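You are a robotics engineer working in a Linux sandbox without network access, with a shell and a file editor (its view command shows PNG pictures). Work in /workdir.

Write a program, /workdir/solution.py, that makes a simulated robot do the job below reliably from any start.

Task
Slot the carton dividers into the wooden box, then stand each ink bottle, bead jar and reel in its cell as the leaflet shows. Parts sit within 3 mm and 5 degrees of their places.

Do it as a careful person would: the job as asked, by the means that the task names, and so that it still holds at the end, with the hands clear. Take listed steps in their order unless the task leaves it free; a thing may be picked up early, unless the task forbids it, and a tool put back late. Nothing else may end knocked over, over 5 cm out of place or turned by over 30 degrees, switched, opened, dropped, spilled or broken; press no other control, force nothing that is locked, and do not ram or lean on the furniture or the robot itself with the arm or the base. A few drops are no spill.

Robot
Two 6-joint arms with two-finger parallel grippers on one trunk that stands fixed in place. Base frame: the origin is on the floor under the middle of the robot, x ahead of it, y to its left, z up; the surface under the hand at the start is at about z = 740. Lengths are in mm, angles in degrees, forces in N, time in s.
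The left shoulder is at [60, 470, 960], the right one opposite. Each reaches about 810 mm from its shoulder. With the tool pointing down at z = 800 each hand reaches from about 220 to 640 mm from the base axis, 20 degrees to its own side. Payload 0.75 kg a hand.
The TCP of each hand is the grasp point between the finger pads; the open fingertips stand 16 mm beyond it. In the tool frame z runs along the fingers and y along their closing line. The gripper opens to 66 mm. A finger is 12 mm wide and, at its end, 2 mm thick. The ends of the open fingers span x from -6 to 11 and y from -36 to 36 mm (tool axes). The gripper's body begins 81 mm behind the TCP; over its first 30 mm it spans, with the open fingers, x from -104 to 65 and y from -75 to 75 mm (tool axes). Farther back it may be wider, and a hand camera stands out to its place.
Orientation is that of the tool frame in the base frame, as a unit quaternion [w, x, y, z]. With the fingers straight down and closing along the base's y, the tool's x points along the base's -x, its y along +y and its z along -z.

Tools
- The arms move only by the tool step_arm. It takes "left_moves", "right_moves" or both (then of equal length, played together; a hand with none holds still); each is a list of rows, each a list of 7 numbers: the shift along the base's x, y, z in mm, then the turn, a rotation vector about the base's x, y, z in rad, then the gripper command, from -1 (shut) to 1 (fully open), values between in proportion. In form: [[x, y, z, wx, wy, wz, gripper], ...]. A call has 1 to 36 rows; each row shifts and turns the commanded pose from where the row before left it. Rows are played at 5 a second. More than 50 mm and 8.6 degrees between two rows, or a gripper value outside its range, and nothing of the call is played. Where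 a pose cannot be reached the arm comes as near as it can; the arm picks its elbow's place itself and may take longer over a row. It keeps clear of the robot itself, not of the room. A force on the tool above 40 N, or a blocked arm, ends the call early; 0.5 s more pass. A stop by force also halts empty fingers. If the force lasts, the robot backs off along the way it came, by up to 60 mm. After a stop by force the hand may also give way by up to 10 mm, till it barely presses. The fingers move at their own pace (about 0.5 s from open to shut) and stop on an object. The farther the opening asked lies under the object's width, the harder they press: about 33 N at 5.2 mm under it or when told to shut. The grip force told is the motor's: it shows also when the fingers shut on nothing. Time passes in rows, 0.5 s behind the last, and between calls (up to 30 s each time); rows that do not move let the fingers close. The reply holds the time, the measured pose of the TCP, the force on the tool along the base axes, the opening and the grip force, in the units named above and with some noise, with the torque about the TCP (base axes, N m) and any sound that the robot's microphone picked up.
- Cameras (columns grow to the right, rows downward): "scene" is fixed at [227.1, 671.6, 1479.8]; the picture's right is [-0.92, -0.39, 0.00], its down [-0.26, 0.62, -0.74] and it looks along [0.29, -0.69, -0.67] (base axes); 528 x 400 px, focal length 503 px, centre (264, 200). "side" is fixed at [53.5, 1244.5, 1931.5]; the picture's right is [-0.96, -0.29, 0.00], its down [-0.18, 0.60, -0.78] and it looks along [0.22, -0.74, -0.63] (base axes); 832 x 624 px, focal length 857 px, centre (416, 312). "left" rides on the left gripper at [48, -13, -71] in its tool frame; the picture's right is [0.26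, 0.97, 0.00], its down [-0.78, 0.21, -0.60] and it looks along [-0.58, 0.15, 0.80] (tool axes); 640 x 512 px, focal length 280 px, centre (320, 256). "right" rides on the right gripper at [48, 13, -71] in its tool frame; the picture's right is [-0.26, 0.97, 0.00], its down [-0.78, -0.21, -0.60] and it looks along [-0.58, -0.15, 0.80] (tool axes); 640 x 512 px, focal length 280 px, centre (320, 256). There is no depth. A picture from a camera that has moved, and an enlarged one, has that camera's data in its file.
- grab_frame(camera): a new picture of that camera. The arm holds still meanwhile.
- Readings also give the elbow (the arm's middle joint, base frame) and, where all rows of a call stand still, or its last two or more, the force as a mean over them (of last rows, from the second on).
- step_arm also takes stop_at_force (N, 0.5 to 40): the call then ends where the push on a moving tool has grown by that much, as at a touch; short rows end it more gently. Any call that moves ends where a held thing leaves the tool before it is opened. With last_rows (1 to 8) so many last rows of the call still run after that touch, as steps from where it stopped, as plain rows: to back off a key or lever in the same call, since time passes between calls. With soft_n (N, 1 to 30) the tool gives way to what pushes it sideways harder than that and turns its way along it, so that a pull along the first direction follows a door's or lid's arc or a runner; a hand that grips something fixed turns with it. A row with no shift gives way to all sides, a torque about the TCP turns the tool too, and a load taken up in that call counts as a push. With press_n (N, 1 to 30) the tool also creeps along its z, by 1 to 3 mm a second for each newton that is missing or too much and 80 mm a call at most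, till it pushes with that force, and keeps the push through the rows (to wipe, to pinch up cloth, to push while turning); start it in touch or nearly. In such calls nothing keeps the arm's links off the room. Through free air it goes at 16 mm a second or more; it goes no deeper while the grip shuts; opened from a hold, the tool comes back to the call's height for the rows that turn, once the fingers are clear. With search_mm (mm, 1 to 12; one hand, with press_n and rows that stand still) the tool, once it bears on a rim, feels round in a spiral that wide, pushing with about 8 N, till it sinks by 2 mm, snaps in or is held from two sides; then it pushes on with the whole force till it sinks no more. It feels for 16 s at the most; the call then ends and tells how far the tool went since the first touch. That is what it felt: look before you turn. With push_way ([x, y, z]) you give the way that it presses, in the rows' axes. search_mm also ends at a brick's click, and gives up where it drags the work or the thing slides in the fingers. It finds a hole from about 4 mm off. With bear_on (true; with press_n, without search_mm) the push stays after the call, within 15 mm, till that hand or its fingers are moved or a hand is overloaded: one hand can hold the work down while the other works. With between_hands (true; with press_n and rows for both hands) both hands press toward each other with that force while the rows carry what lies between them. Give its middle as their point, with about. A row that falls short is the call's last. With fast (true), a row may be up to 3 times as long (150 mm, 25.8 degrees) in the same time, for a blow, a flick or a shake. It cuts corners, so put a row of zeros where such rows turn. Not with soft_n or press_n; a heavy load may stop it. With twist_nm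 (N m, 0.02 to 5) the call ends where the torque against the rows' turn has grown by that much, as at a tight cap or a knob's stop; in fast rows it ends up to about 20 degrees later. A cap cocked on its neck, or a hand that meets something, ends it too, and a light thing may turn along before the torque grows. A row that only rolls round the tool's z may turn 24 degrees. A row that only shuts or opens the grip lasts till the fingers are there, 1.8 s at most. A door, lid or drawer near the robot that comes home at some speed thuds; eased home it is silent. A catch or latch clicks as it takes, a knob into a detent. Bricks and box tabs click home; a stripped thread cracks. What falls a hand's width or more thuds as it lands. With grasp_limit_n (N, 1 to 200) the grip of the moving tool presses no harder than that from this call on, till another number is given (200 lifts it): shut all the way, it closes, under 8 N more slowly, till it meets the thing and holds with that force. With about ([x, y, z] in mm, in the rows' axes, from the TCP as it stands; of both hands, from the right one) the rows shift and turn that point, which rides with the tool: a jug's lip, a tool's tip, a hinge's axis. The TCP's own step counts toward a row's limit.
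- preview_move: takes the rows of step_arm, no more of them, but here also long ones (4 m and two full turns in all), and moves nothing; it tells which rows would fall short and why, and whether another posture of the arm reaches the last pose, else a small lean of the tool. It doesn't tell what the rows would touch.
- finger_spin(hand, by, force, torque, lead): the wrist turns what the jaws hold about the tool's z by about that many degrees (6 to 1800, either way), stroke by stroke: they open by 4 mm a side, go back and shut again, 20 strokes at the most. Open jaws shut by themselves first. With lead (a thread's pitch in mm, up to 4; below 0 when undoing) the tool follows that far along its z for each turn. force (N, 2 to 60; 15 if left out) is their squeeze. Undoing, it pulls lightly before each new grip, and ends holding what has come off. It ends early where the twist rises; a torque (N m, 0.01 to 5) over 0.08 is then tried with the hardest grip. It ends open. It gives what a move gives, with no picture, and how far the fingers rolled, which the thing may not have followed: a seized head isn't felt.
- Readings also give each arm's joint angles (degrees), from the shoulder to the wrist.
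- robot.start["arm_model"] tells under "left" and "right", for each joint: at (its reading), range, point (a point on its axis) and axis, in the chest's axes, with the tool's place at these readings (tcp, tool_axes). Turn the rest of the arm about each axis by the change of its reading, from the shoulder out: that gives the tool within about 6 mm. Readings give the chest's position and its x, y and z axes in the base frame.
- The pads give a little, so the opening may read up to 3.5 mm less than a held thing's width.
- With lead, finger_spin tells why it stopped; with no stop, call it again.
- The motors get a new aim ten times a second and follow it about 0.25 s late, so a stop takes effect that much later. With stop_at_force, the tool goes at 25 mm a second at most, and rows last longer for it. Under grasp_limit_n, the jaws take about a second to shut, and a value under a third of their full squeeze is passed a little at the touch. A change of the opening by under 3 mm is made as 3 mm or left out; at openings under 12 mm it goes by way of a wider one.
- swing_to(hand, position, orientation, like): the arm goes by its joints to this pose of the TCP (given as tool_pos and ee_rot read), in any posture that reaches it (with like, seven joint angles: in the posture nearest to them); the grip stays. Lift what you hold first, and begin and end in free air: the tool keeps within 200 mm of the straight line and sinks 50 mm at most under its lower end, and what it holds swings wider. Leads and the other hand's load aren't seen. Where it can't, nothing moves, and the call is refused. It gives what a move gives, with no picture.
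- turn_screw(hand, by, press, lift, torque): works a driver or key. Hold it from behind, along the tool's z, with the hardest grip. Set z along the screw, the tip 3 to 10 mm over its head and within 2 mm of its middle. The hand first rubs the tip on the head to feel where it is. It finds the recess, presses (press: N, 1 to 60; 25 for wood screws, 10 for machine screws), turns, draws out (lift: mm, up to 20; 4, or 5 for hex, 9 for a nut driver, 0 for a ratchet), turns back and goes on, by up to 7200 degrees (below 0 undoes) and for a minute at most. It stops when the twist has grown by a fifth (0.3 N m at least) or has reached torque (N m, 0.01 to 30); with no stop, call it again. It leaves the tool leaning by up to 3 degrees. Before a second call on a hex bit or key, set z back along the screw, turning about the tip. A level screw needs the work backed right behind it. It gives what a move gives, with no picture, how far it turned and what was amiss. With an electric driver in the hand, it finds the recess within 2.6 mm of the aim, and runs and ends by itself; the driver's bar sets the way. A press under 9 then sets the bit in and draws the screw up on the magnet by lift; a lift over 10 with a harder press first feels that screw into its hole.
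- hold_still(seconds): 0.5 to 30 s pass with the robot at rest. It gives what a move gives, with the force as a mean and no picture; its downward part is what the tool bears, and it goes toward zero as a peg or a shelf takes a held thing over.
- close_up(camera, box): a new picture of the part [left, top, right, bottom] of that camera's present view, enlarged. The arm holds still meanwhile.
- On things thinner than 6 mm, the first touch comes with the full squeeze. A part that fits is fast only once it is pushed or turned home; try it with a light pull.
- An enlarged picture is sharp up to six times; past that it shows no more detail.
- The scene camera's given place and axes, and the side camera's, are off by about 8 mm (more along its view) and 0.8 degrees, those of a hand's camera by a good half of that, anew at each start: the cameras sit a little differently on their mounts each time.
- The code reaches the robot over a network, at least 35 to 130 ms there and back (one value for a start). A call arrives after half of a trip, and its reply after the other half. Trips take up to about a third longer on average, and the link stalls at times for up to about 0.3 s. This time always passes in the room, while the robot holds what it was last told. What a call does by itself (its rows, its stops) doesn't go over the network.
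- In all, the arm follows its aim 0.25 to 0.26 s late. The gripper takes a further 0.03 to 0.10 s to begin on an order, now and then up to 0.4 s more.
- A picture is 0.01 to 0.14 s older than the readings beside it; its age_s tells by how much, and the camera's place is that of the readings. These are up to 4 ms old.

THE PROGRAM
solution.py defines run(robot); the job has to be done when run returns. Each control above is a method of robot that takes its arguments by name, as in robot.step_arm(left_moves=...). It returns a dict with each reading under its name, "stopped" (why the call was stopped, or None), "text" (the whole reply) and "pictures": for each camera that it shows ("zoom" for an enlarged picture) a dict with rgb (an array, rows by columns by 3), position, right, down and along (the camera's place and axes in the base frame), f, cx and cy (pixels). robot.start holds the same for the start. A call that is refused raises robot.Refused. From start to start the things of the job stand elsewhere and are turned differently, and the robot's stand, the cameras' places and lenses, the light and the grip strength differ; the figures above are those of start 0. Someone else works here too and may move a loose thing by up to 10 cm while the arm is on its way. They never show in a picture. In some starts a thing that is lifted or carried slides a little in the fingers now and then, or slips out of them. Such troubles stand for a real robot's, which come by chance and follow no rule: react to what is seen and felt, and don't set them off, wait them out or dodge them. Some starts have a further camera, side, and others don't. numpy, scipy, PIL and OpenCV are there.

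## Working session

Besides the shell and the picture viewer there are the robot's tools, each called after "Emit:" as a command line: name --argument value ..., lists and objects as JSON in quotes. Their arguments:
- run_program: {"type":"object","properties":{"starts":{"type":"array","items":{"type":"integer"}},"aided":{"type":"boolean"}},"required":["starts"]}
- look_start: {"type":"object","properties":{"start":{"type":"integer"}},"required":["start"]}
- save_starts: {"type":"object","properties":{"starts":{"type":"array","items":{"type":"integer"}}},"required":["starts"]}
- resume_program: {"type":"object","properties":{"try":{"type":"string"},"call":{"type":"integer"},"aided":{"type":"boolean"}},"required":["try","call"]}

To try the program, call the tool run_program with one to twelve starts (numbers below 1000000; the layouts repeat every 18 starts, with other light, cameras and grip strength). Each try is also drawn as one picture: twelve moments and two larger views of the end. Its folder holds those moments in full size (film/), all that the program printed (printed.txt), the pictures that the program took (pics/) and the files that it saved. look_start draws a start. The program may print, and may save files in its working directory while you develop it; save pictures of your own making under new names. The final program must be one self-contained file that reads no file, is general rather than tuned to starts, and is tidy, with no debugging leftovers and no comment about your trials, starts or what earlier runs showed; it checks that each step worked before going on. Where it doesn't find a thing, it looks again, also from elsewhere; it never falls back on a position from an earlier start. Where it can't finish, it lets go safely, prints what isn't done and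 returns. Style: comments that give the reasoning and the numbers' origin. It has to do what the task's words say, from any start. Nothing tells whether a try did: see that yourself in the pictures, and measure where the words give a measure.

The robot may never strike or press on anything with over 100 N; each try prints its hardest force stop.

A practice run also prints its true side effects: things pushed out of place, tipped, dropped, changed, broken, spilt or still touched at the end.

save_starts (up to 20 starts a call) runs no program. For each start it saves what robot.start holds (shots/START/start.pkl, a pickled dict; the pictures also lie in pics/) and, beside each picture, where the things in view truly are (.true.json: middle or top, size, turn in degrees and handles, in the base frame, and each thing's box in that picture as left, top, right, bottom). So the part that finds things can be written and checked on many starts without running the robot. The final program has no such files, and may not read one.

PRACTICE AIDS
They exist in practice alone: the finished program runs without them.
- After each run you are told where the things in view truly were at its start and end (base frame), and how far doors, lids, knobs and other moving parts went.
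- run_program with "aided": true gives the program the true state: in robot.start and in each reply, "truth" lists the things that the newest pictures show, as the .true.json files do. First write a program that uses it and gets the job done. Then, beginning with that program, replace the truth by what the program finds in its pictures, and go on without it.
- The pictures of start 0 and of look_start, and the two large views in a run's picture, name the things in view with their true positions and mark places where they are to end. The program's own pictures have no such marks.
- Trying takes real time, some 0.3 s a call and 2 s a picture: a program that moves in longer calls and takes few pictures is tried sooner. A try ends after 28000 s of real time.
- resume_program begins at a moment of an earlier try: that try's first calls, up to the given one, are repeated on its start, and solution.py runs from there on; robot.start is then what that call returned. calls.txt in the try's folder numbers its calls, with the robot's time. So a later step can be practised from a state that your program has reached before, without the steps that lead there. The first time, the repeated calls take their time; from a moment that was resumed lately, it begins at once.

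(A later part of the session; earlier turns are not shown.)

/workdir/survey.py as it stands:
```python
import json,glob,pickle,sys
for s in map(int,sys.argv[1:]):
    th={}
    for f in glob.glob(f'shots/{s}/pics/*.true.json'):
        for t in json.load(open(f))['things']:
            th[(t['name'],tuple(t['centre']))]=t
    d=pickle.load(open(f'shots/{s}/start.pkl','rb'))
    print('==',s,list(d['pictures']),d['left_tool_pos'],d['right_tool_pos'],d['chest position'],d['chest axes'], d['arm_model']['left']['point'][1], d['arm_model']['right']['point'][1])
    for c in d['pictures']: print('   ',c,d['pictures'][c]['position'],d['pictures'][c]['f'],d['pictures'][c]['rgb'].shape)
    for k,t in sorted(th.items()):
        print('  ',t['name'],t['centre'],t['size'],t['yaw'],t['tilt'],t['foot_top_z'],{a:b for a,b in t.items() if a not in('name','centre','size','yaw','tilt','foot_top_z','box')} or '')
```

View /workdir/pics/scenes0.png

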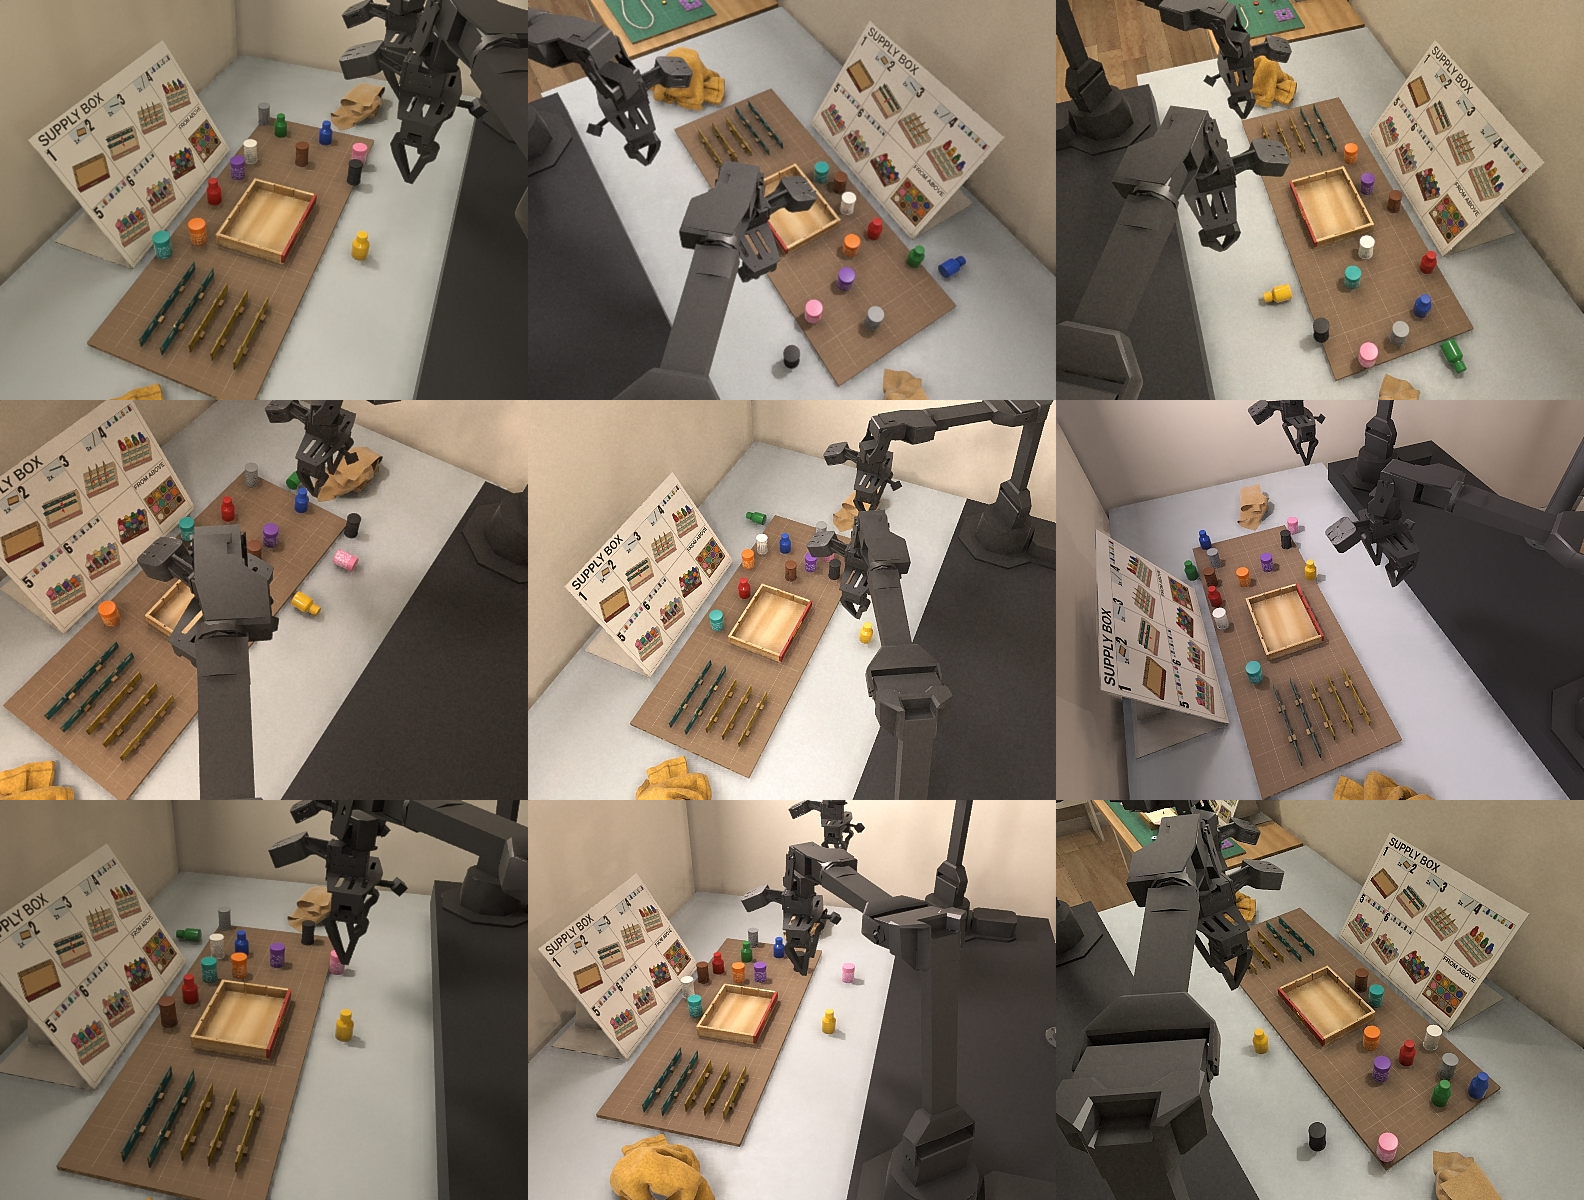

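View /workdir/pics/scenes1.png

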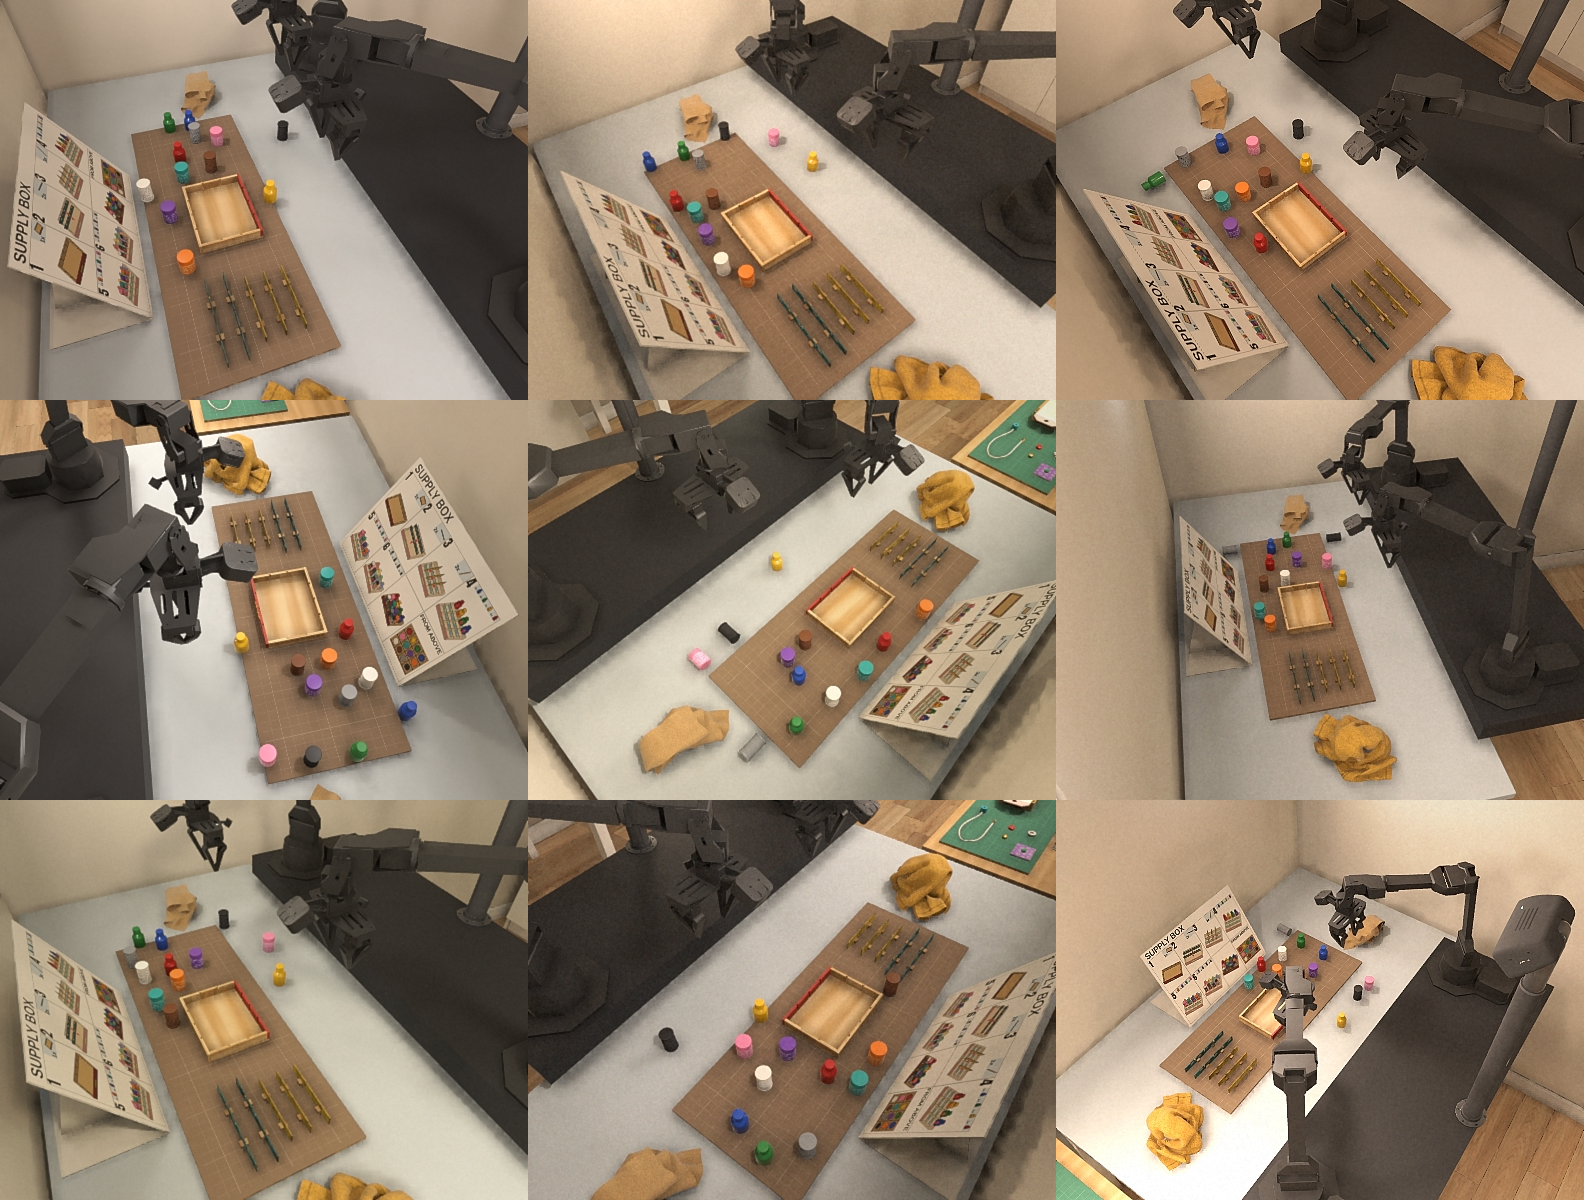

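```bash
cd /workdir; python3 survey.py 6 7 8 9 10 11 12 13 14 15 16 17 18 19 | grep -v -e "^    right" -e "^    left" -e "divider .[45][0-9]5" | sed -e 's/\.0//g' -e 's/\[3[234], 3[234], [45][0-9]\]//' | cut -c1-110
```

```text
== 6 ['scene', 'right', 'left', 'side'] [334.4, 114, 1019.7] [362, -207.9, 991.3] [0.1, 0.1, 959.8] [[1, 0, 0]
    scene [ 301.7  751.4 1376.5] 523.9 (400, 528, 3)
    side [ 796.4 -549.7 1594.5] 618.7 (624, 832, 3)
   blue ink bottle [599, -261, 778]  74 0 [749, 807] 
   brown thread reel [664, 20, 775]  148 0 [749, 801] 
   green ink bottle [748, -309, 756]  -88 91 [732, 780] 
   grey thread reel [676, -377, 775]  178 0 [749, 801] 
   long divider [605, 245, 760] [183, 2, 22] -90 0 [749, 771] 
   orange bead jar [580, -175, 772]  -90 0 [749, 796] 
   pink bead jar [377, -255, 763]  -98 0 [740, 787] 
   purple bead jar [510, -237, 772]  -90 0 [749, 796] 
   red ink bottle [650, -60, 778]  122 0 [749, 807] 
   teal bead jar [637, -143, 772]  43 0 [749, 796] 
   white thread reel [650, -237, 775]  -90 0 [749, 801] 
   yellow ink bottle [335, -30, 769]  140 0 [740, 798] 
== 7 ['scene', 'right', 'left', 'side'] [327, 136.5, 1028.9] [343.2, -239.1, 1085.5] [0, 0, 960] [[1, 0004, 0]
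    scene [ 127.4 1021.4 1558.6] 549.5 (400, 528, 3)
    side [ 786.   634.8 1382.4] 633.8 (624, 832, 3)
   blue ink bottle [510, -330, 778]  -90 0 [749, 807] 
   brown thread reel [672, -148, 775]  -99 0 [749, 801] 
   green ink bottle [593, -283, 778]  -79 0 [749, 807] 
   grey thread reel [601, -371, 775]  31 0 [749, 801] 
   long divider [605, 245, 760] [183, 2, 22] -90 0 [749, 771] 
   orange bead jar [580, -175, 772]  -90 0 [749, 796] 
   pink bead jar [296, -264, 763]  177 0 [740, 787] 
   purple bead jar [525, -193, 772]  100 0 [749, 796] 
   red ink bottle [649, -202, 778]  -19 0 [749, 807] 
   teal bead jar [633, 0, 772]  62 0 [749, 796] 
   white thread reel [681, -68, 775]  54 0 [749, 801] 
   yellow ink bottle [304, -29, 769]  56 0 [740, 798] 
== 8 ['scene', 'right', 'left', 'side'] [335.5, 111, 1046.3] [262.2, -122.4, 1087.5] [-0.1, -0, 959.9] [[1, 00
    scene [ 112.2 -611.3 1521.9] 447.6 (400, 528, 3)
    side [ 242.5  648.3 1474.1] 780.6 (624, 832, 3)
   blue ink bottle [643, -375, 778]  -76 0 [749, 807] 
   brown thread reel [634, -10, 775]  14 0 [749, 801] 
   green ink bottle [570, -347, 778]  12 0 [749, 807] 
   grey thread reel [624, -309, 775]  2 0 [749, 801] 
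   long divider [605, 245, 760] [183, 2, 22] -90 0 [749, 771] 
   orange bead jar [543, -163, 772]  159 0 [749, 796] 
   pink bead jar [412, -372, 772]  -47 0 [749, 796] 
   purple bead jar [510, -237, 772]  -90 0 [749, 796] 
   red ink bottle [580, -237, 778]  -90 0 [749, 807] 
   teal bead jar [631, -70, 772]  180 0 [749, 796] 
   white thread reel [650, -237, 775]  -90 0 [749, 801] 
   yellow ink bottle [344, -31, 769]  152 0 [740, 798] 
== 9 ['scene', 'right', 'left', 'side'] [335.8, 109.2, 1014.6] [317.6, -154.3, 1046.6] [0.2, -0.1, 960] [[1, 0
    scene [ 633.   604.5 1495.4] 404.7 (400, 528, 3)
    side [ 303.8 -244.  1754.6] 706.8 (624, 832, 3)
   blue ink bottle [525, -365, 778]  105 0 [749, 807] 
   brown thread reel [510, -175, 775]  -90 0 [749, 801] 
   green ink bottle [583, -375, 778]  -157 0 [749, 807] 
   grey thread reel [522, -306, 775]  -86 0 [749, 801] 
   long divider [605, 245, 760] [183, 2, 22] -90 0 [749, 771] 
   orange bead jar [631, 107, 772]  10 0 [749, 796] 
   pink bead jar [468, -275, 772]  178 0 [749, 796] 
   purple bead jar [641, -41, 772]  -159 0 [749, 796] 
   red ink bottle [580, -237, 778]  -90 0 [749, 807] 
   teal bead jar [587, -162, 772]  53 0 [749, 796] 
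   white thread reel [684, -127, 775]  -87 0 [749, 801] 
   yellow ink bottle [398, -26, 778]  39 0 [749, 807] 
== 10 ['scene', 'right', 'left', 'side'] [337.9, 246.2, 1045] [340.9, -88.8, 1008.5] [0.1, 0, 959.9] [[1, 0004
    scene [ 823.   614.3 1555.6] 400.1 (400, 528, 3)
    side [-230.6 1159.2 2054.5] 857.2 (624, 832, 3)
   blue ink bottle [672, -293, 778]  19 0 [749, 807] 
   brown thread reel [591, -63, 775]  71 0 [749, 801] 
   green ink bottle [574, -278, 778]  -12 0 [749, 807] 
   grey thread reel [553, -217, 775]  -177 0 [749, 801] 
   long divider [605, 345, 760] [183, 2, 22] -90 0 [749, 771] 
   orange bead jar [638, 182, 772]  -51 0 [749, 796] 
   pink bead jar [321, -186, 763]  -171 0 [740, 787] 
   purple bead jar [657, 27, 772]  109 0 [749, 796] 
   red ink bottle [672, -113, 778]  -114 0 [749, 807] 
   teal bead jar [648, -51, 772]  -6 0 [749, 796] 
   white thread reel [667, 124, 775]  -57 0 [749, 801] 
   yellow ink bottle [291, -31, 769]  -35 0 [740, 798] 
== 11 ['scene', 'right', 'left', 'side'] [350.8, 29.8, 958.3] [437.1, -372.5, 1057.2] [0.1, 0.2, 959.9] [[1, 0
    scene [ 817.7  351.7 1673.7] 421.1 (400, 528, 3)
    side [ 222.4  383.7 1673.6] 737.3 (624, 832, 3)
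   blue ink bottle [536, -395, 778]  -26 0 [749, 807] 
   brown thread reel [510, -225, 775]  -90 0 [749, 801] 
   green ink bottle [740, -415, 756]  -84 91 [737, 775] 
   grey thread reel [640, -420, 775]  -28 0 [749, 801] 
   long divider [605, 195, 760] [183, 2, 22] -90 0 [749, 771] 
   orange bead jar [580, -225, 772]  -90 0 [749, 796] 
   pink bead jar [473, -334, 772]  106 0 [749, 796] 
   purple bead jar [660, -157, 772]  139 0 [749, 796] 
   red ink bottle [630, -79, 778]  9 0 [749, 807] 
   teal bead jar [635, -235, 772]  167 0 [749, 796] 
   white thread reel [650, -287, 775]  -90 0 [749, 801] 
   yellow ink bottle [400, -194, 778]  -80 0 [749, 807] 
== 12 ['scene', 'right', 'left', 'side'] [339.9, 97.1, 1028.5] [301.8, -184.8, 1082.4] [0.1, -0.1, 960] [[1, 0
    scene [ 355.  -530.  1658.5] 431.4 (400, 528, 3)
    side [  36.7  551.7 1945.2] 857.2 (624, 832, 3)
   blue ink bottle [712, -319, 769]  71 0 [740, 798] 
   brown thread reel [510, -175, 775]  -90 0 [749, 801] 
   green ink bottle [582, -377, 778]  -95 0 [749, 807] 
   grey thread reel [595, -265, 775]  -42 0 [749, 801] 
   long divider [605, 245, 760] [183, 2, 22] -90 0 [749, 771] 
   orange bead jar [580, -175, 772]  -90 0 [749, 796] 
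   pink bead jar [404, -348, 772]  102 0 [749, 796] 
   purple bead jar [531, -227, 772]  -65 0 [749, 796] 
   red ink bottle [643, -111, 778]  147 0 [749, 807] 
   teal bead jar [639, 39, 772]  -149 0 [749, 796] 
   white thread reel [650, -237, 775]  -90 0 [749, 801] 
   yellow ink bottle [398, -94, 778]  -151 0 [749, 807] 
== 13 ['scene', 'right', 'left', 'side'] [415.1, 232, 1006] [274.1, -90, 1050.1] [0.1, -0, 959.9] [[1, 0004, 0
    scene [ 780.1 -402.9 1640.2] 387.5 (400, 528, 3)
    side [  78.   478.5 1640.4] 766.8 (624, 832, 3)
   blue ink bottle [560, -152, 778]  -165 0 [749, 807] 
   brown thread reel [510, -75, 775]  -90 0 [749, 801] 
   green ink bottle [634, -239, 778]  -106 0 [749, 807] 
   grey thread reel [593, -334, 756]  -180 90 [735, 778] 
   long divider [605, 345, 760] [183, 2, 22] -90 0 [749, 771] 
   orange bead jar [673, 200, 772]  -32 0 [749, 796] 
   pink bead jar [351, -282, 757]  -90 89 [739, 775] 
   purple bead jar [510, -137, 772]  -90 0 [749, 796] 
   red ink bottle [653, 55, 778]  -155 0 [749, 807] 
   teal bead jar [665, -38, 772]  -40 0 [749, 796] 
   white thread reel [650, -137, 775]  -90 0 [749, 801] 
   yellow ink bottle [282, 55, 769]  -106 0 [740, 798] 
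== 14 ['scene', 'right', 'left', 'side'] [316.6, 158.7, 1052.9] [325, -138.4, 1043.9] [0, 0.1, 960.2] [[1, 0, 
    scene [ 724.  1249.  2059.3] 549.5 (400, 528, 3)
    side [ 149.6  226.5 1787.9] 857.2 (624, 832, 3)
   blue ink bottle [588, -271, 778]  -158 0 [749, 807] 
   brown thread reel [639, -87, 775]  165 0 [749, 801] 
   green ink bottle [527, -297, 778]  99 0 [749, 807] 
   grey thread reel [734, -308, 756]  90 90 [738, 774] 
   long divider [605, 295, 760] [183, 2, 22] -90 0 [749, 771] 
   orange bead jar [644, 91, 772]  -112 0 [749, 796] 
   pink bead jar [409, -156, 772]  -90 0 [749, 796] 
   purple bead jar [510, -187, 772]  -90 0 [749, 796] 
   red ink bottle [605, -187, 778]  -99 0 [749, 807] 
   teal bead jar [669, 30, 772]  -124 0 [749, 796] 
   white thread reel [566, -97, 775]  48 0 [749, 801] 
   yellow ink bottle [376, -67, 769]  -166 0 [740, 798] 
== 15 ['scene', 'right', 'left', 'side'] [332.6, 117.5, 983.3] [431.2, -292.2, 1005.8] [-0.1, 0.1, 960] [[1, 0
    scene [ 731.3  622.2 1459.2] 415.7 (400, 528, 3)
    side [-342.8  838.8 2145.6] 857.2 (624, 832, 3)
   blue ink bottle [571, -354, 778]  -153 0 [749, 807] 
   brown thread reel [631, -61, 775]  26 0 [749, 801] 
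   green ink bottle [625, -392, 778]  -6 0 [749, 807] 
   grey thread reel [663, -312, 775]  -7 0 [749, 801] 
   long divider [605, 245, 760] [183, 2, 22] -90 0 [749, 771] 
   orange bead jar [580, -175, 772]  -90 0 [749, 796] 
   pink bead jar [301, -227, 763]  -18 0 [740, 787] 
   purple bead jar [510, -237, 772]  -90 0 [749, 796] 
   red ink bottle [580, -237, 778]  -90 0 [749, 807] 
   teal bead jar [646, -129, 772]  1 0 [749, 796] 
   white thread reel [650, -237, 775]  -90 0 [749, 801] 
   yellow ink bottle [340, -88, 769]  -88 0 [740, 798] 
== 16 ['scene', 'right', 'left', 'side'] [344.2, 79.7, 1009.1] [337.2, -247.6, 1034] [-0, -0.1, 960.2] [[1, 00
    scene [ 786.5 -622.3 1545.9] 428.9 (400, 528, 3)
    side [ 295.8  619.3 1350.5] 781.5 (624, 832, 3)
   blue ink bottle [526, -439, 778]  -170 0 [749, 807] 
   brown thread reel [599, 16, 775]  -57 0 [749, 801] 
   green ink bottle [599, -458, 778]  -173 0 [749, 807] 
   grey thread reel [655, -403, 775]  -27 0 [749, 801] 
   long divider [605, 145, 760] [183, 2, 22] -90 0 [749, 771] 
   orange bead jar [662, -162, 772]  33 0 [749, 796] 
   pink bead jar [429, -311, 772]  64 0 [749, 796] 
   purple bead jar [506, -262, 772]  162 0 [749, 796] 
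   red ink bottle [604, -256, 778]  52 0 [749, 807] 
   teal bead jar [665, -242, 772]  36 0 [749, 796] 
   white thread reel [509, -345, 775]  78 0 [749, 801] 
   yellow ink bottle [399, -220, 778]  73 0 [749, 807] 
== 17 ['scene', 'right', 'left', 'side'] [337, 105.1, 982.5] [361.6, -208.8, 1047.4] [-0.1, -0.1, 960.1] [[1, 
    scene [-245.8  848.2 2252.4] 549.5 (400, 528, 3)
    side [  42.   467.6 1673.8] 801 (624, 832, 3)
   blue ink bottle [528, -329, 778]  -54 0 [749, 807] 
   brown thread reel [510, -175, 775]  -90 0 [749, 801] 
   green ink bottle [632, -331, 778]  107 0 [749, 807] 
   grey thread reel [734, -359, 756]  -91 90 [738, 774] 
   long divider [605, 245, 760] [183, 2, 22] -90 0 [749, 771] 
   orange bead jar [614, -157, 772]  144 0 [749, 796] 
   pink bead jar [315, -307, 763]  0 0 [740, 787] 
   purple bead jar [510, -237, 772]  -90 0 [749, 796] 
   red ink bottle [682, -151, 778]  -147 0 [749, 807] 
   teal bead jar [666, -60, 772]  39 0 [749, 796] 
   white thread reel [650, -237, 775]  -90 0 [749, 801] 
   yellow ink bottle [305, -112, 769]  -47 0 [740, 798] 
== 18 ['scene', 'right', 'left', 'side'] [327.7, 133.1, 1043.9] [360.9, -210.5, 1051.6] [-0.1, -0, 959.9] [[1,
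    scene [ -38.5  556.9 1944.4] 549.5 (400, 528, 3)
    side [ 490.9  515.2 1663.1] 654.9 (624, 832, 3)
   blue ink bottle [507, -339, 778]  79 0 [749, 807] 
   brown thread reel [532, -235, 775]  127 0 [749, 801] 
   green ink bottle [623, -328, 778]  136 0 [749, 807] 
   grey thread reel [685, -364, 775]  -20 0 [749, 801] 
   long divider [605, 245, 760] [183, 2, 22] -90 0 [749, 771] 
   orange bead jar [635, 84, 772]  15 0 [749, 796] 
   pink bead jar [408, -285, 772]  169 0 [749, 796] 
   purple bead jar [651, -133, 772]  159 0 [749, 796] 
   red ink bottle [661, -35, 778]  47 0 [749, 807] 
   teal bead jar [681, 141, 772]  -166 0 [749, 796] 
   white thread reel [648, -197, 775]  157 0 [749, 801] 
   yellow ink bottle [328, -10, 769]  44 0 [740, 798] 
== 19 ['scene', 'right', 'left', 'side'] [262.8, 121.9, 1070.5] [326, -136.7, 1006.2] [0.1, -0.1, 960] [[1, 0,
    scene [  -4.9 -504.4 1968.6] 549.5 (400, 528, 3)
    side [ 122.   769.6 1365. ] 857.2 (624, 832, 3)
   blue ink bottle [747, -275, 756]  89 91 [733, 779] 
   brown thread reel [656, 25, 775]  -101 0 [749, 801] 
   green ink bottle [684, -220, 778]  99 0 [749, 807] 
   grey thread reel [522, -281, 775]  74 0 [749, 801] 
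   long divider [605, 295, 760] [183, 2, 22] -90 0 [749, 771] 
   orange bead jar [580, -125, 772]  -90 0 [749, 796] 
   pink bead jar [428, -206, 772]  17 0 [749, 796] 
   purple bead jar [524, -183, 772]  24 0 [749, 796] 
   red ink bottle [650, -119, 778]  -6 0 [749, 807] 
   teal bead jar [636, 75, 772]  101 0 [749, 796] 
   white thread reel [637, -33, 775]  -70 0 [749, 801] 
   yellow ink bottle [317, 88, 769]  128 0 [740, 798] 
```

```bash
cd /workdir; cat > solution.py <<'E'
import numpy as np, json
def run(robot):
    print(json.dumps(robot.start.get('truth')))
    print([a for a in dir(robot) if not a.startswith('_')])
    r=robot.close_up(camera='side', box=[150,160,330,390])
    r=robot.close_up(camera='side', box=[320,290,430,385])
    r=robot.close_up(camera='side', box=[260,370,390,470])
    r=robot.close_up(camera='left', box=[80,300,320,490])
    r=robot.close_up(camera='right', box=[360,340,480,440])
    r=robot.close_up(camera='left', box=[290,205,420,310])
    print({k:v for k,v in r.items() if k!='pictures'})
E
```

```text
(no output)
```

Emit:
run_program --starts '[0]' --aided true

```text
start 0: the program ran to its end; ended at 1 s after 6 calls; force stops 0; side effects: none; picture: runs/003_start0/film.png
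truly, at the start (base frame, mm): long divider middle [565.0, 245.0, 760.0], turned -90.0 degrees; long divider middle [605.0, 245.0, 760.0], turned -90.0 degrees; short divider middle [445.0, 245.0, 760.0], turned -90.0 degrees; short divider middle [485.0, 245.0, 760.0], turned -90.0 degrees; short divider middle [525.0, 245.0, 760.0], turned -90.0 degrees; red ink bottle middle [661.0, -35.0, 778.0], turned 47.0 degrees; yellow ink bottle middle [328.0, -10.0, 769.0], turned 44.0 degrees; green ink bottle middle [623.0, -328.0, 778.0], turned 136.0 degrees; blue ink bottle middle [507.0, -339.0, 778.0], turned 79.0 degrees; pink bead jar middle [408.0, -285.0, 772.0], turned 169.0 degrees; teal bead jar middle [681.0, 141.0, 772.0], turned -166.0 degrees; purple bead jar middle [651.0, -133.0, 772.0], turned 159.0 degrees; orange bead jar middle [635.0, 84.0, 772.0], turned 15.0 degrees; white thread reel middle [648.0, -197.0, 775.0], turned 157.0 degrees; brown thread reel middle [532.0, -235.0, 775.0], turned 127.0 degrees; grey thread reel middle [685.0, -364.0, 775.0], turned -20.0 degrees
truly, at the end (base frame, mm): long divider middle [565.0, 245.0, 760.0], turned -90.0 degrees; long divider middle [605.0, 245.0, 760.0], turned -90.0 degrees; short divider middle [445.0, 245.0, 760.0], turned -90.0 degrees; short divider middle [485.0, 245.0, 760.0], turned -90.0 degrees; short divider middle [525.0, 245.0, 760.0], turned -90.0 degrees; red ink bottle middle [661.0, -35.0, 778.0], turned 47.0 degrees; yellow ink bottle middle [328.0, -10.0, 769.0], turned 44.0 degrees; green ink bottle middle [623.0, -328.0, 778.0], turned 136.0 degrees; blue ink bottle middle [507.0, -339.0, 778.0], turned 79.0 degrees; pink bead jar middle [408.0, -285.0, 772.0],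 turned 169.0 degrees; teal bead jar middle [681.0, 141.0, 772.0], turned -166.0 degrees; purple bead jar middle [651.0, -133.0, 772.0], turned 159.0 degrees; orange bead jar middle [635.0, 84.0, 772.0], turned 15.0 degrees; white thread reel middle [648.0, -197.0, 775.0], turned 157.0 degrees; brown thread reel middle [532.0, -235.0, 775.0], turned 127.0 degrees; grey thread reel middle [685.0, -364.0, 775.0], turned -20.0 degrees
_top_z": [749.0, 801.0]}]
['Refused', 'start']
{'stopped': None, 'text': '4.88 times; it has an f, cx and cy of its own', '4.88 times; it has an f, cx and cy of its own': '', 'truth': [{'name': 'long divider', 'centre': [565.0, 245.0, 760.0], 'size': [183.0, 2.0, 22.0], 'yaw': -90.0, 'tilt': 0, 'foot_top_z': [749.0, 771.0]}, {'name': 'long divider', 'centre': [605.0, 245.0, 760.0], 'size': [183.0, 2.0, 22.0], 'yaw': -90.0, 'tilt': 0, 'foot_top_z': [749.0, 771.0]}, {'name': 'short divider', 'centre': [445.0, 245.0, 760.0], 'size': [138.0, 2.0, 22.0], 'yaw': -90.0, 'tilt': 0, 'foot_top_z': [749.0, 771.0]}, {'name': 'short divider', 'centre': [485.0, 245.0, 760.0], 'size': [138.0, 2.0, 22.0], 'yaw': -90.0, 'tilt': 0, 'foot_top_z': [749.0, 771.0]}, {'name': 'short divider', 'centre': [525.0, 245.0, 760.0], 'size': [138.0, 2.0, 22.0], 'yaw': -90.0, 'tilt': 0, 'foot_top_z': [749.0, 771.0]}, {'name': 'red ink bottle', 'centre': [661.0, -35.0, 778.0], 'size': [33.0, 33.0, 58.0], 'yaw': 47.0, 'tilt': 0, 'foot_top_z': [749.0, 807.0]}, {'name': 'yellow ink bottle', 'centre': [328.0, -10.0, 769.0], 'size': [33.0, 33.0, 58.0], 'yaw': 44.0, 'tilt': 0, 'foot_top_z': [740.0, 798.0]}, {'name': 'green ink bottle', 'centre': [623.0, -328.0, 778.0], 'size': [33.0, 33.0, 58.0], 'yaw': 136.0, 'tilt': 0, 'foot_top_z': [749.0, 807.0]}, {'name': 'blue ink bottle', 'centre':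 [507.0, -339.0, 778.0], 'size': [33.0, 33.0, 58.0], 'yaw': 79.0, 'tilt': 0, 'foot_top_z': [749.0, 807.0]}, {'name': 'pink bead jar', 'centre': [408.0, -285.0, 772.0], 'size': [34.0, 34.0, 47.0], 'yaw': 169.0, 'tilt': 0, 'foot_top_z': [749.0, 796.0]}, {'name': 'teal bead jar', 'centre': [681.0, 141.0, 772.0], 'size': [34.0, 34.0, 47.0], 'yaw': -166.0, 'tilt': 0, 'foot_top_z': [749.0, 796.0]}, {'name': 'purple bead jar', 'centre': [651.0, -133.0, 772.0], 'size': [34.0, 34.0, 47.0], 'yaw': 159.0, 'tilt': 0, 'foot_top_z': [749.0, 796.0]}, {'name': 'orange bead jar', 'centre': [635.0, 84.0, 772.0], 'size': [34.0, 34.0, 47.0], 'yaw': 15.0, 'tilt': 0, 'foot_top_z': [749.0, 796.0]}, {'name': 'white thread reel', 'centre': [648.0, -197.0, 775.0], 'size': [32.0, 32.0, 52.0], 'yaw': 157.0, 'tilt': 0, 'foot_top_z': [749.0, 801.0]}, {'name': 'brown thread reel', 'centre': [532.0, -235.0, 775.0], 'size': [32.0, 32.0, 52.0], 'yaw': 127.0, 'tilt': 0, 'foot_top_z': [749.0, 801.0]}, {'name': 'grey thread reel', 'centre': [685.0, -364.0, 775.0], 'size': [32.0, 32.0, 52.0], 'yaw': -20.0, 'tilt': 0, 'foot_top_z': [749.0, 801.0]}]}
```

```bash
cd /workdir; ls -R runs/003_start0; cat runs/003_start0/calls.txt; cat runs/003_start0/pics/*zoom.json | head -c 1500
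```

```text
runs/003_start0:
calls.txt
film
film.png
pics
printed.txt
solution.py

runs/003_start0/film:
00_0s.png
01_0s.png
02_0s.png
03_0s.png
04_0s.png
05_0s.png
06_1s.png
07_1s.png
08_1s.png
09_1s.png
10_1s.png
11_1s.png

runs/003_start0/pics:
000_left.json
000_left.png
000_right.json
000_right.png
000_scene.json
000_scene.png
000_side.json
000_side.png
001_zoom.json
001_zoom.png
002_zoom.json
002_zoom.png
003_zoom.json
003_zoom.png
004_zoom.json
004_zoom.png
005_zoom.json
005_zoom.png
006_zoom.json
006_zoom.png
1 0.1 s close_up
2 0.2 s close_up
3 0.3 s close_up
4 0.4 s close_up
5 0.5 s close_up
6 0.6 s close_up
{"position": [53.5, 1244.5, 1931.5], "right": [-0.9573, -0.2891, 0.0], "down": [-0.1827, 0.6048, -0.7751], "along": [0.2241, -0.742, -0.6318], "f": 2325.7, "cx": 893.5, "cy": 412.4, "age_s": 0.045}{"position": [53.5, 1244.5, 1931.5], "right": [-0.9573, -0.2891, 0.0], "down": [-0.1827, 0.6048, -0.7751], "along": [0.2241, -0.742, -0.6318], "f": 5630.5, "cx": 685.3, "cy": 144.5, "age_s": 0.068}{"position": [53.5, 1244.5, 1931.5], "right": [-0.9573, -0.2891, 0.0], "down": [-0.1827, 0.6048, -0.7751], "along": [0.2241, -0.742, -0.6318], "f": 5349.0, "cx": 983.8, "cy": -361.9, "age_s": 0.081}{"position": [213.2, 112.4, 1158.3], "right": [-0.2506, 0.9677, 0.0257], "down": [0.785, 0.1877, 0.5904], "along": [0.5665, 0.1682, -0.8067], "f": 746.1, "cx": 640.0, "cy": -114.7, "age_s": 0.044}{"position": [273.4, -138.3, 1111.9], "right": [0.2539, 0.967, -0.0176], "down": [0.7841, -0.1952, 0.5891], "along": [0.5664, -0.1634, -0.8078], "f": 1432.5, "cx": -192.0, "cy": -430.1, "age_s": 0.027}{"position": [213.2, 112.4, 1158.3], "right": [-0.2506, 0.9677, 0.0259], "down": [0.7851, 0.1876, 0.5903], "along": [0.5664, 0.1683, -0.8067], "f": 1364.2, "cx": 149.3, "cy": 248.7, "age_s":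 0.041}
```

View /workdir/runs/003_start0/film.png

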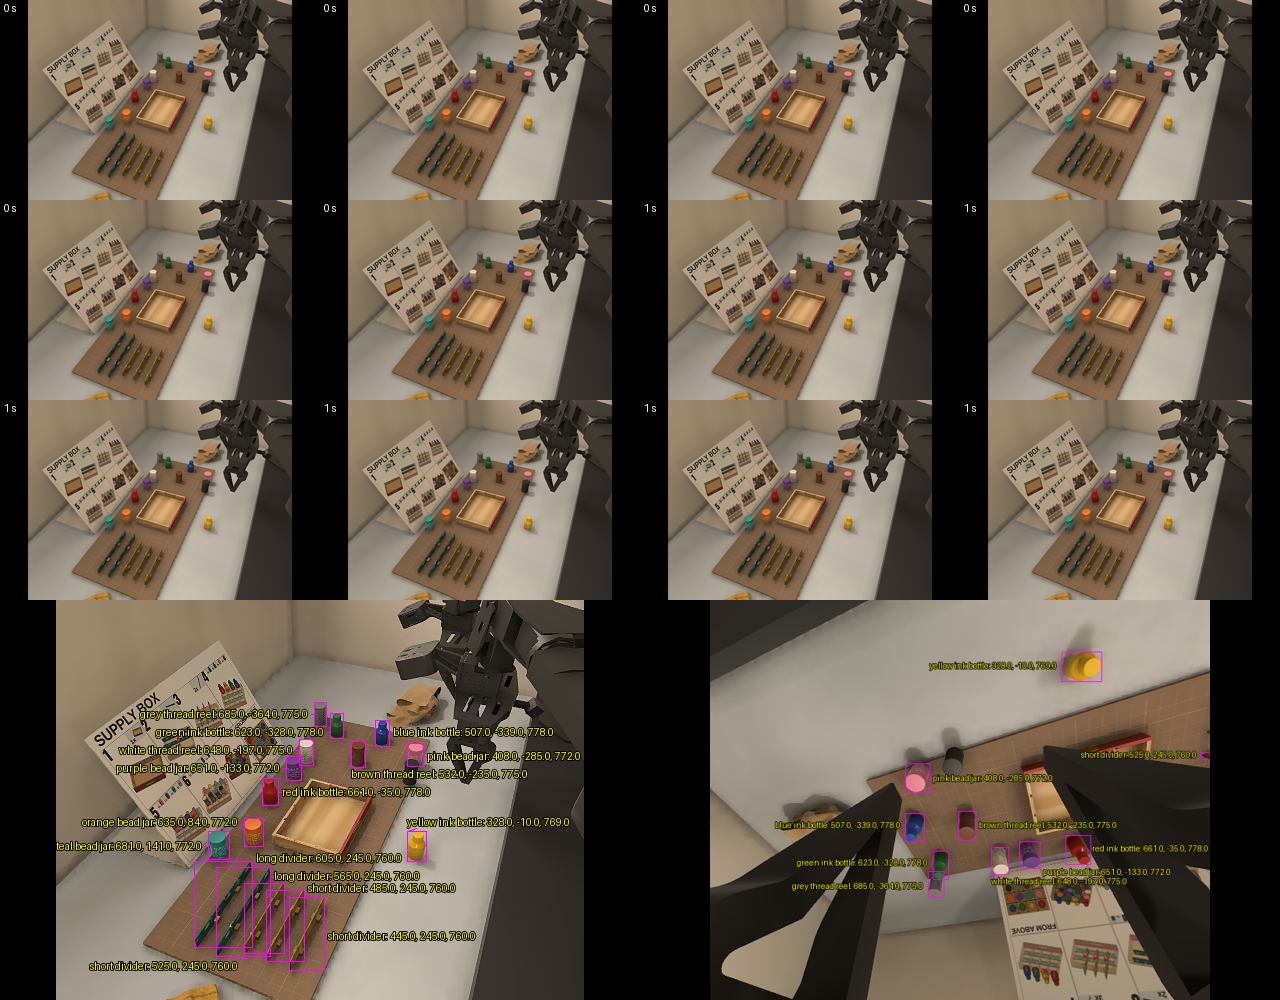

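View /workdir/runs/003_start0/pics/002_zoom.png

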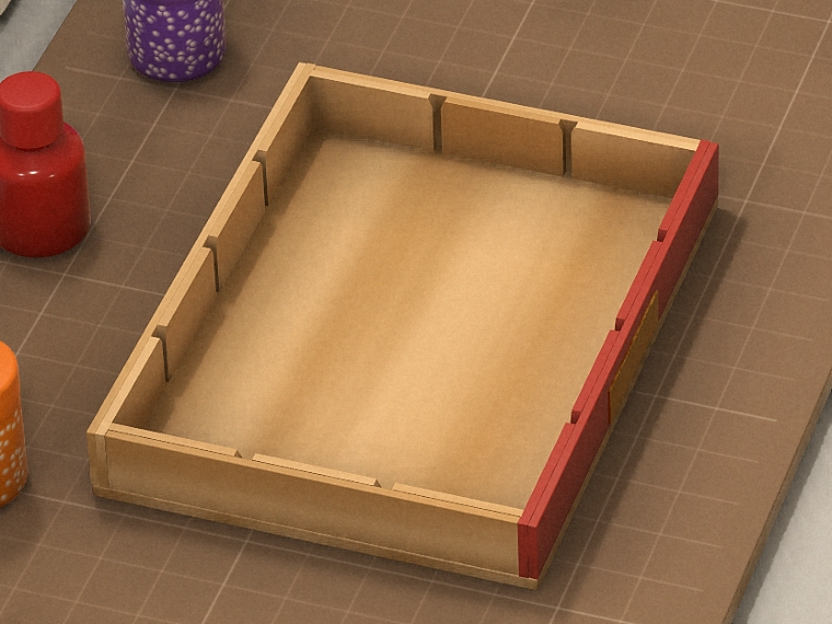

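View /workdir/runs/003_start0/pics/003_zoom.png

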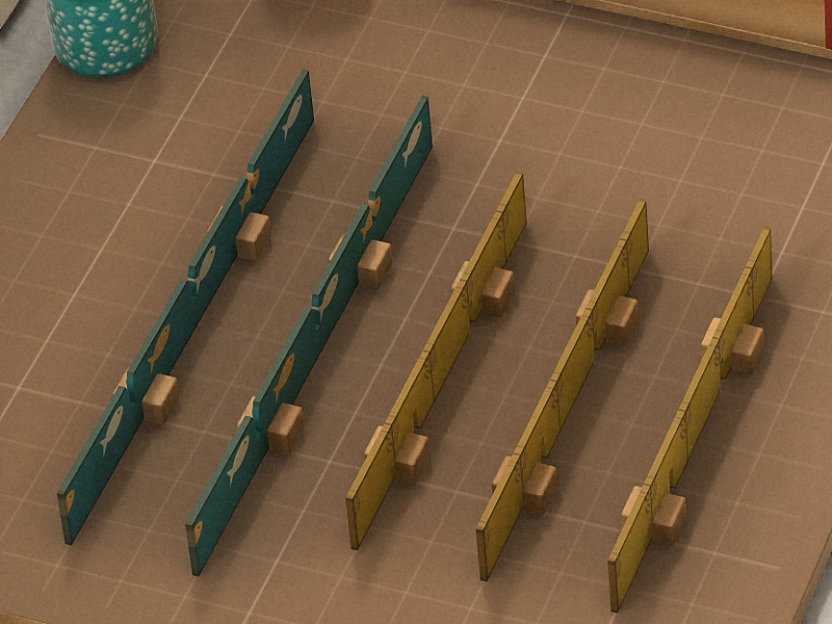

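View /workdir/runs/003_start0/pics/004_zoom.png

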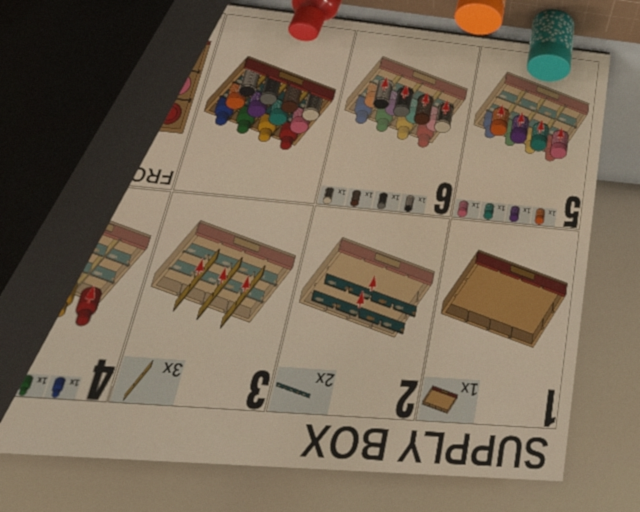

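View /workdir/runs/003_start0/pics/005_zoom.png

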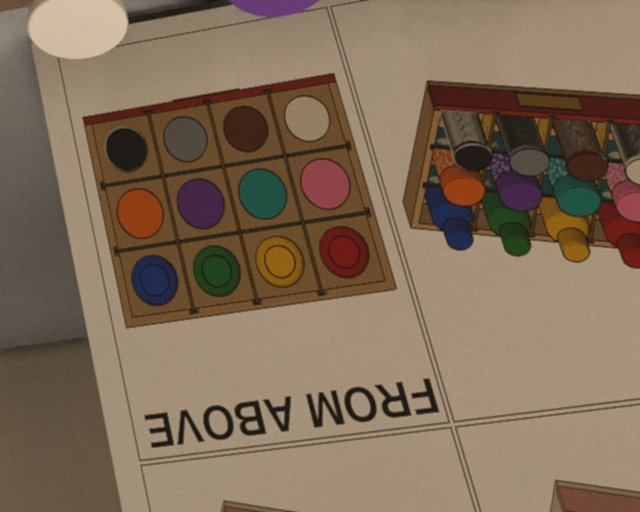

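View /workdir/runs/003_start0/pics/006_zoom.png

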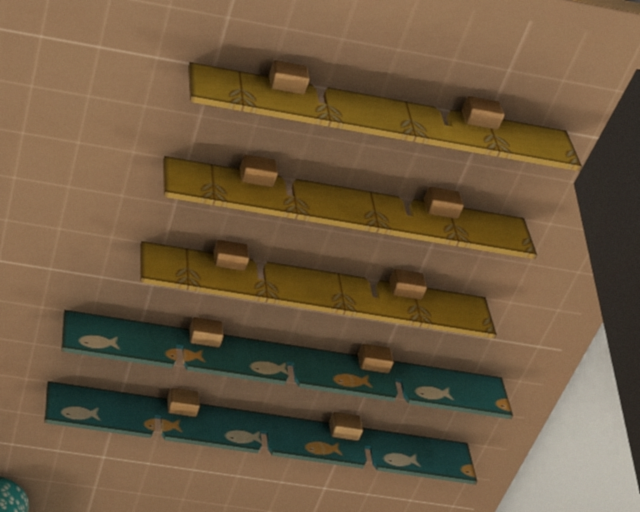

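```bash
cd /workdir; cat > solution.py <<'E'
import numpy as np, json, time, pickle
from scipy.spatial.transform import Rotation as Rot
def q2R(q): return Rot.from_quat([q[1],q[2],q[3],q[0]]).as_matrix()
DOWN=np.diag([-1.,1,-1])
def ori(az,lean): return Rot.from_euler('z',az,degrees=True).as_matrix()@Rot.from_euler('y',-lean,degrees=True).as_matrix()@DOWN
class Arm:
    def __init__(s,robot,h):
        s.robot=robot;s.h=h;s.r=robot.start
        s.p=np.array(s.r[h+'_tool_pos']);s.R=q2R(s.r[h+'_ee_rot']);s.g=1
    def go(s,p,R=None,g=None,step=30,**k):
        p=np.array(p,float);R=s.R if R is None else R; g=s.g if g is None else g
        w=Rot.from_matrix(R@s.R.T).as_rotvec();d=p-s.p
        n=int(max(1,np.ceil(np.linalg.norm(d)/step),np.ceil(np.degrees(np.linalg.norm(w))/6)))
        t=time.time()
        s.r=s.robot.step_arm(**{s.h+'_moves':[[*(d/n),*(w/n),g]]*n},**k)
        s.p=p;s.R=R;s.g=g
        h=s.h
        print(h,'cmd',p.round(1),'err',(np.array(s.r[h+'_tool_pos'])-p).round(1),np.degrees(Rot.from_matrix(q2R(s.r[h+'_ee_rot'])@R.T).as_rotvec()).round(1),'F',s.r[h+'_ft_force'],'w',s.r[h+'_gripper_width'],s.r[h+'_joint angles'],'t',s.r['t'],s.r['stopped'],list(s.r['pictures']),round(time.time()-t,2))
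        return s.r
def run(robot):
    L=Arm(robot,'left');R=Arm(robot,'right')
    r=L.go(L.p); print(r['text'])
    L.go(L.p);L.go(L.p)
    L.go([400,350,950],ori(0,0))
    R.go([560,-130,930],ori(10,45))
    t=time.time();r=robot.grab_frame(camera='right');print(r['text'],list(r),time.time()-t)
    R.go([440,-100,880],ori(30,10))
    t=time.time();r=robot.grab_frame(camera='right');print(time.time()-t)
    t=time.time();r=robot.close_up(camera='right',box=[200,130,460,338]);print(time.time()-t)
    for g in (0,-0.5,-1):
        R.go(R.p,g=g)
        r=robot.grab_frame(camera='right')
    R.go([480,-50,830],ori(45,35),g=0)
    r=robot.grab_frame(camera='right')
    r=robot.close_up(camera='scene',box=[200,100,420,270])
    for d in ([1,0,0],[-1,0,0],[0,1,0],[0,-1,0],[0,0,1],[0,0,-1]):
        for i in range(8): R.go(R.p+d)
    L.go([480,245,860],ori(0,0))
    r=robot.grab_frame(camera='left')
    L.go([565,260,830],ori(-90,20))
    r=robot.grab_frame(camera='left')
    r=robot.grab_frame(camera='scene')
E
```

```text
(no output)
```

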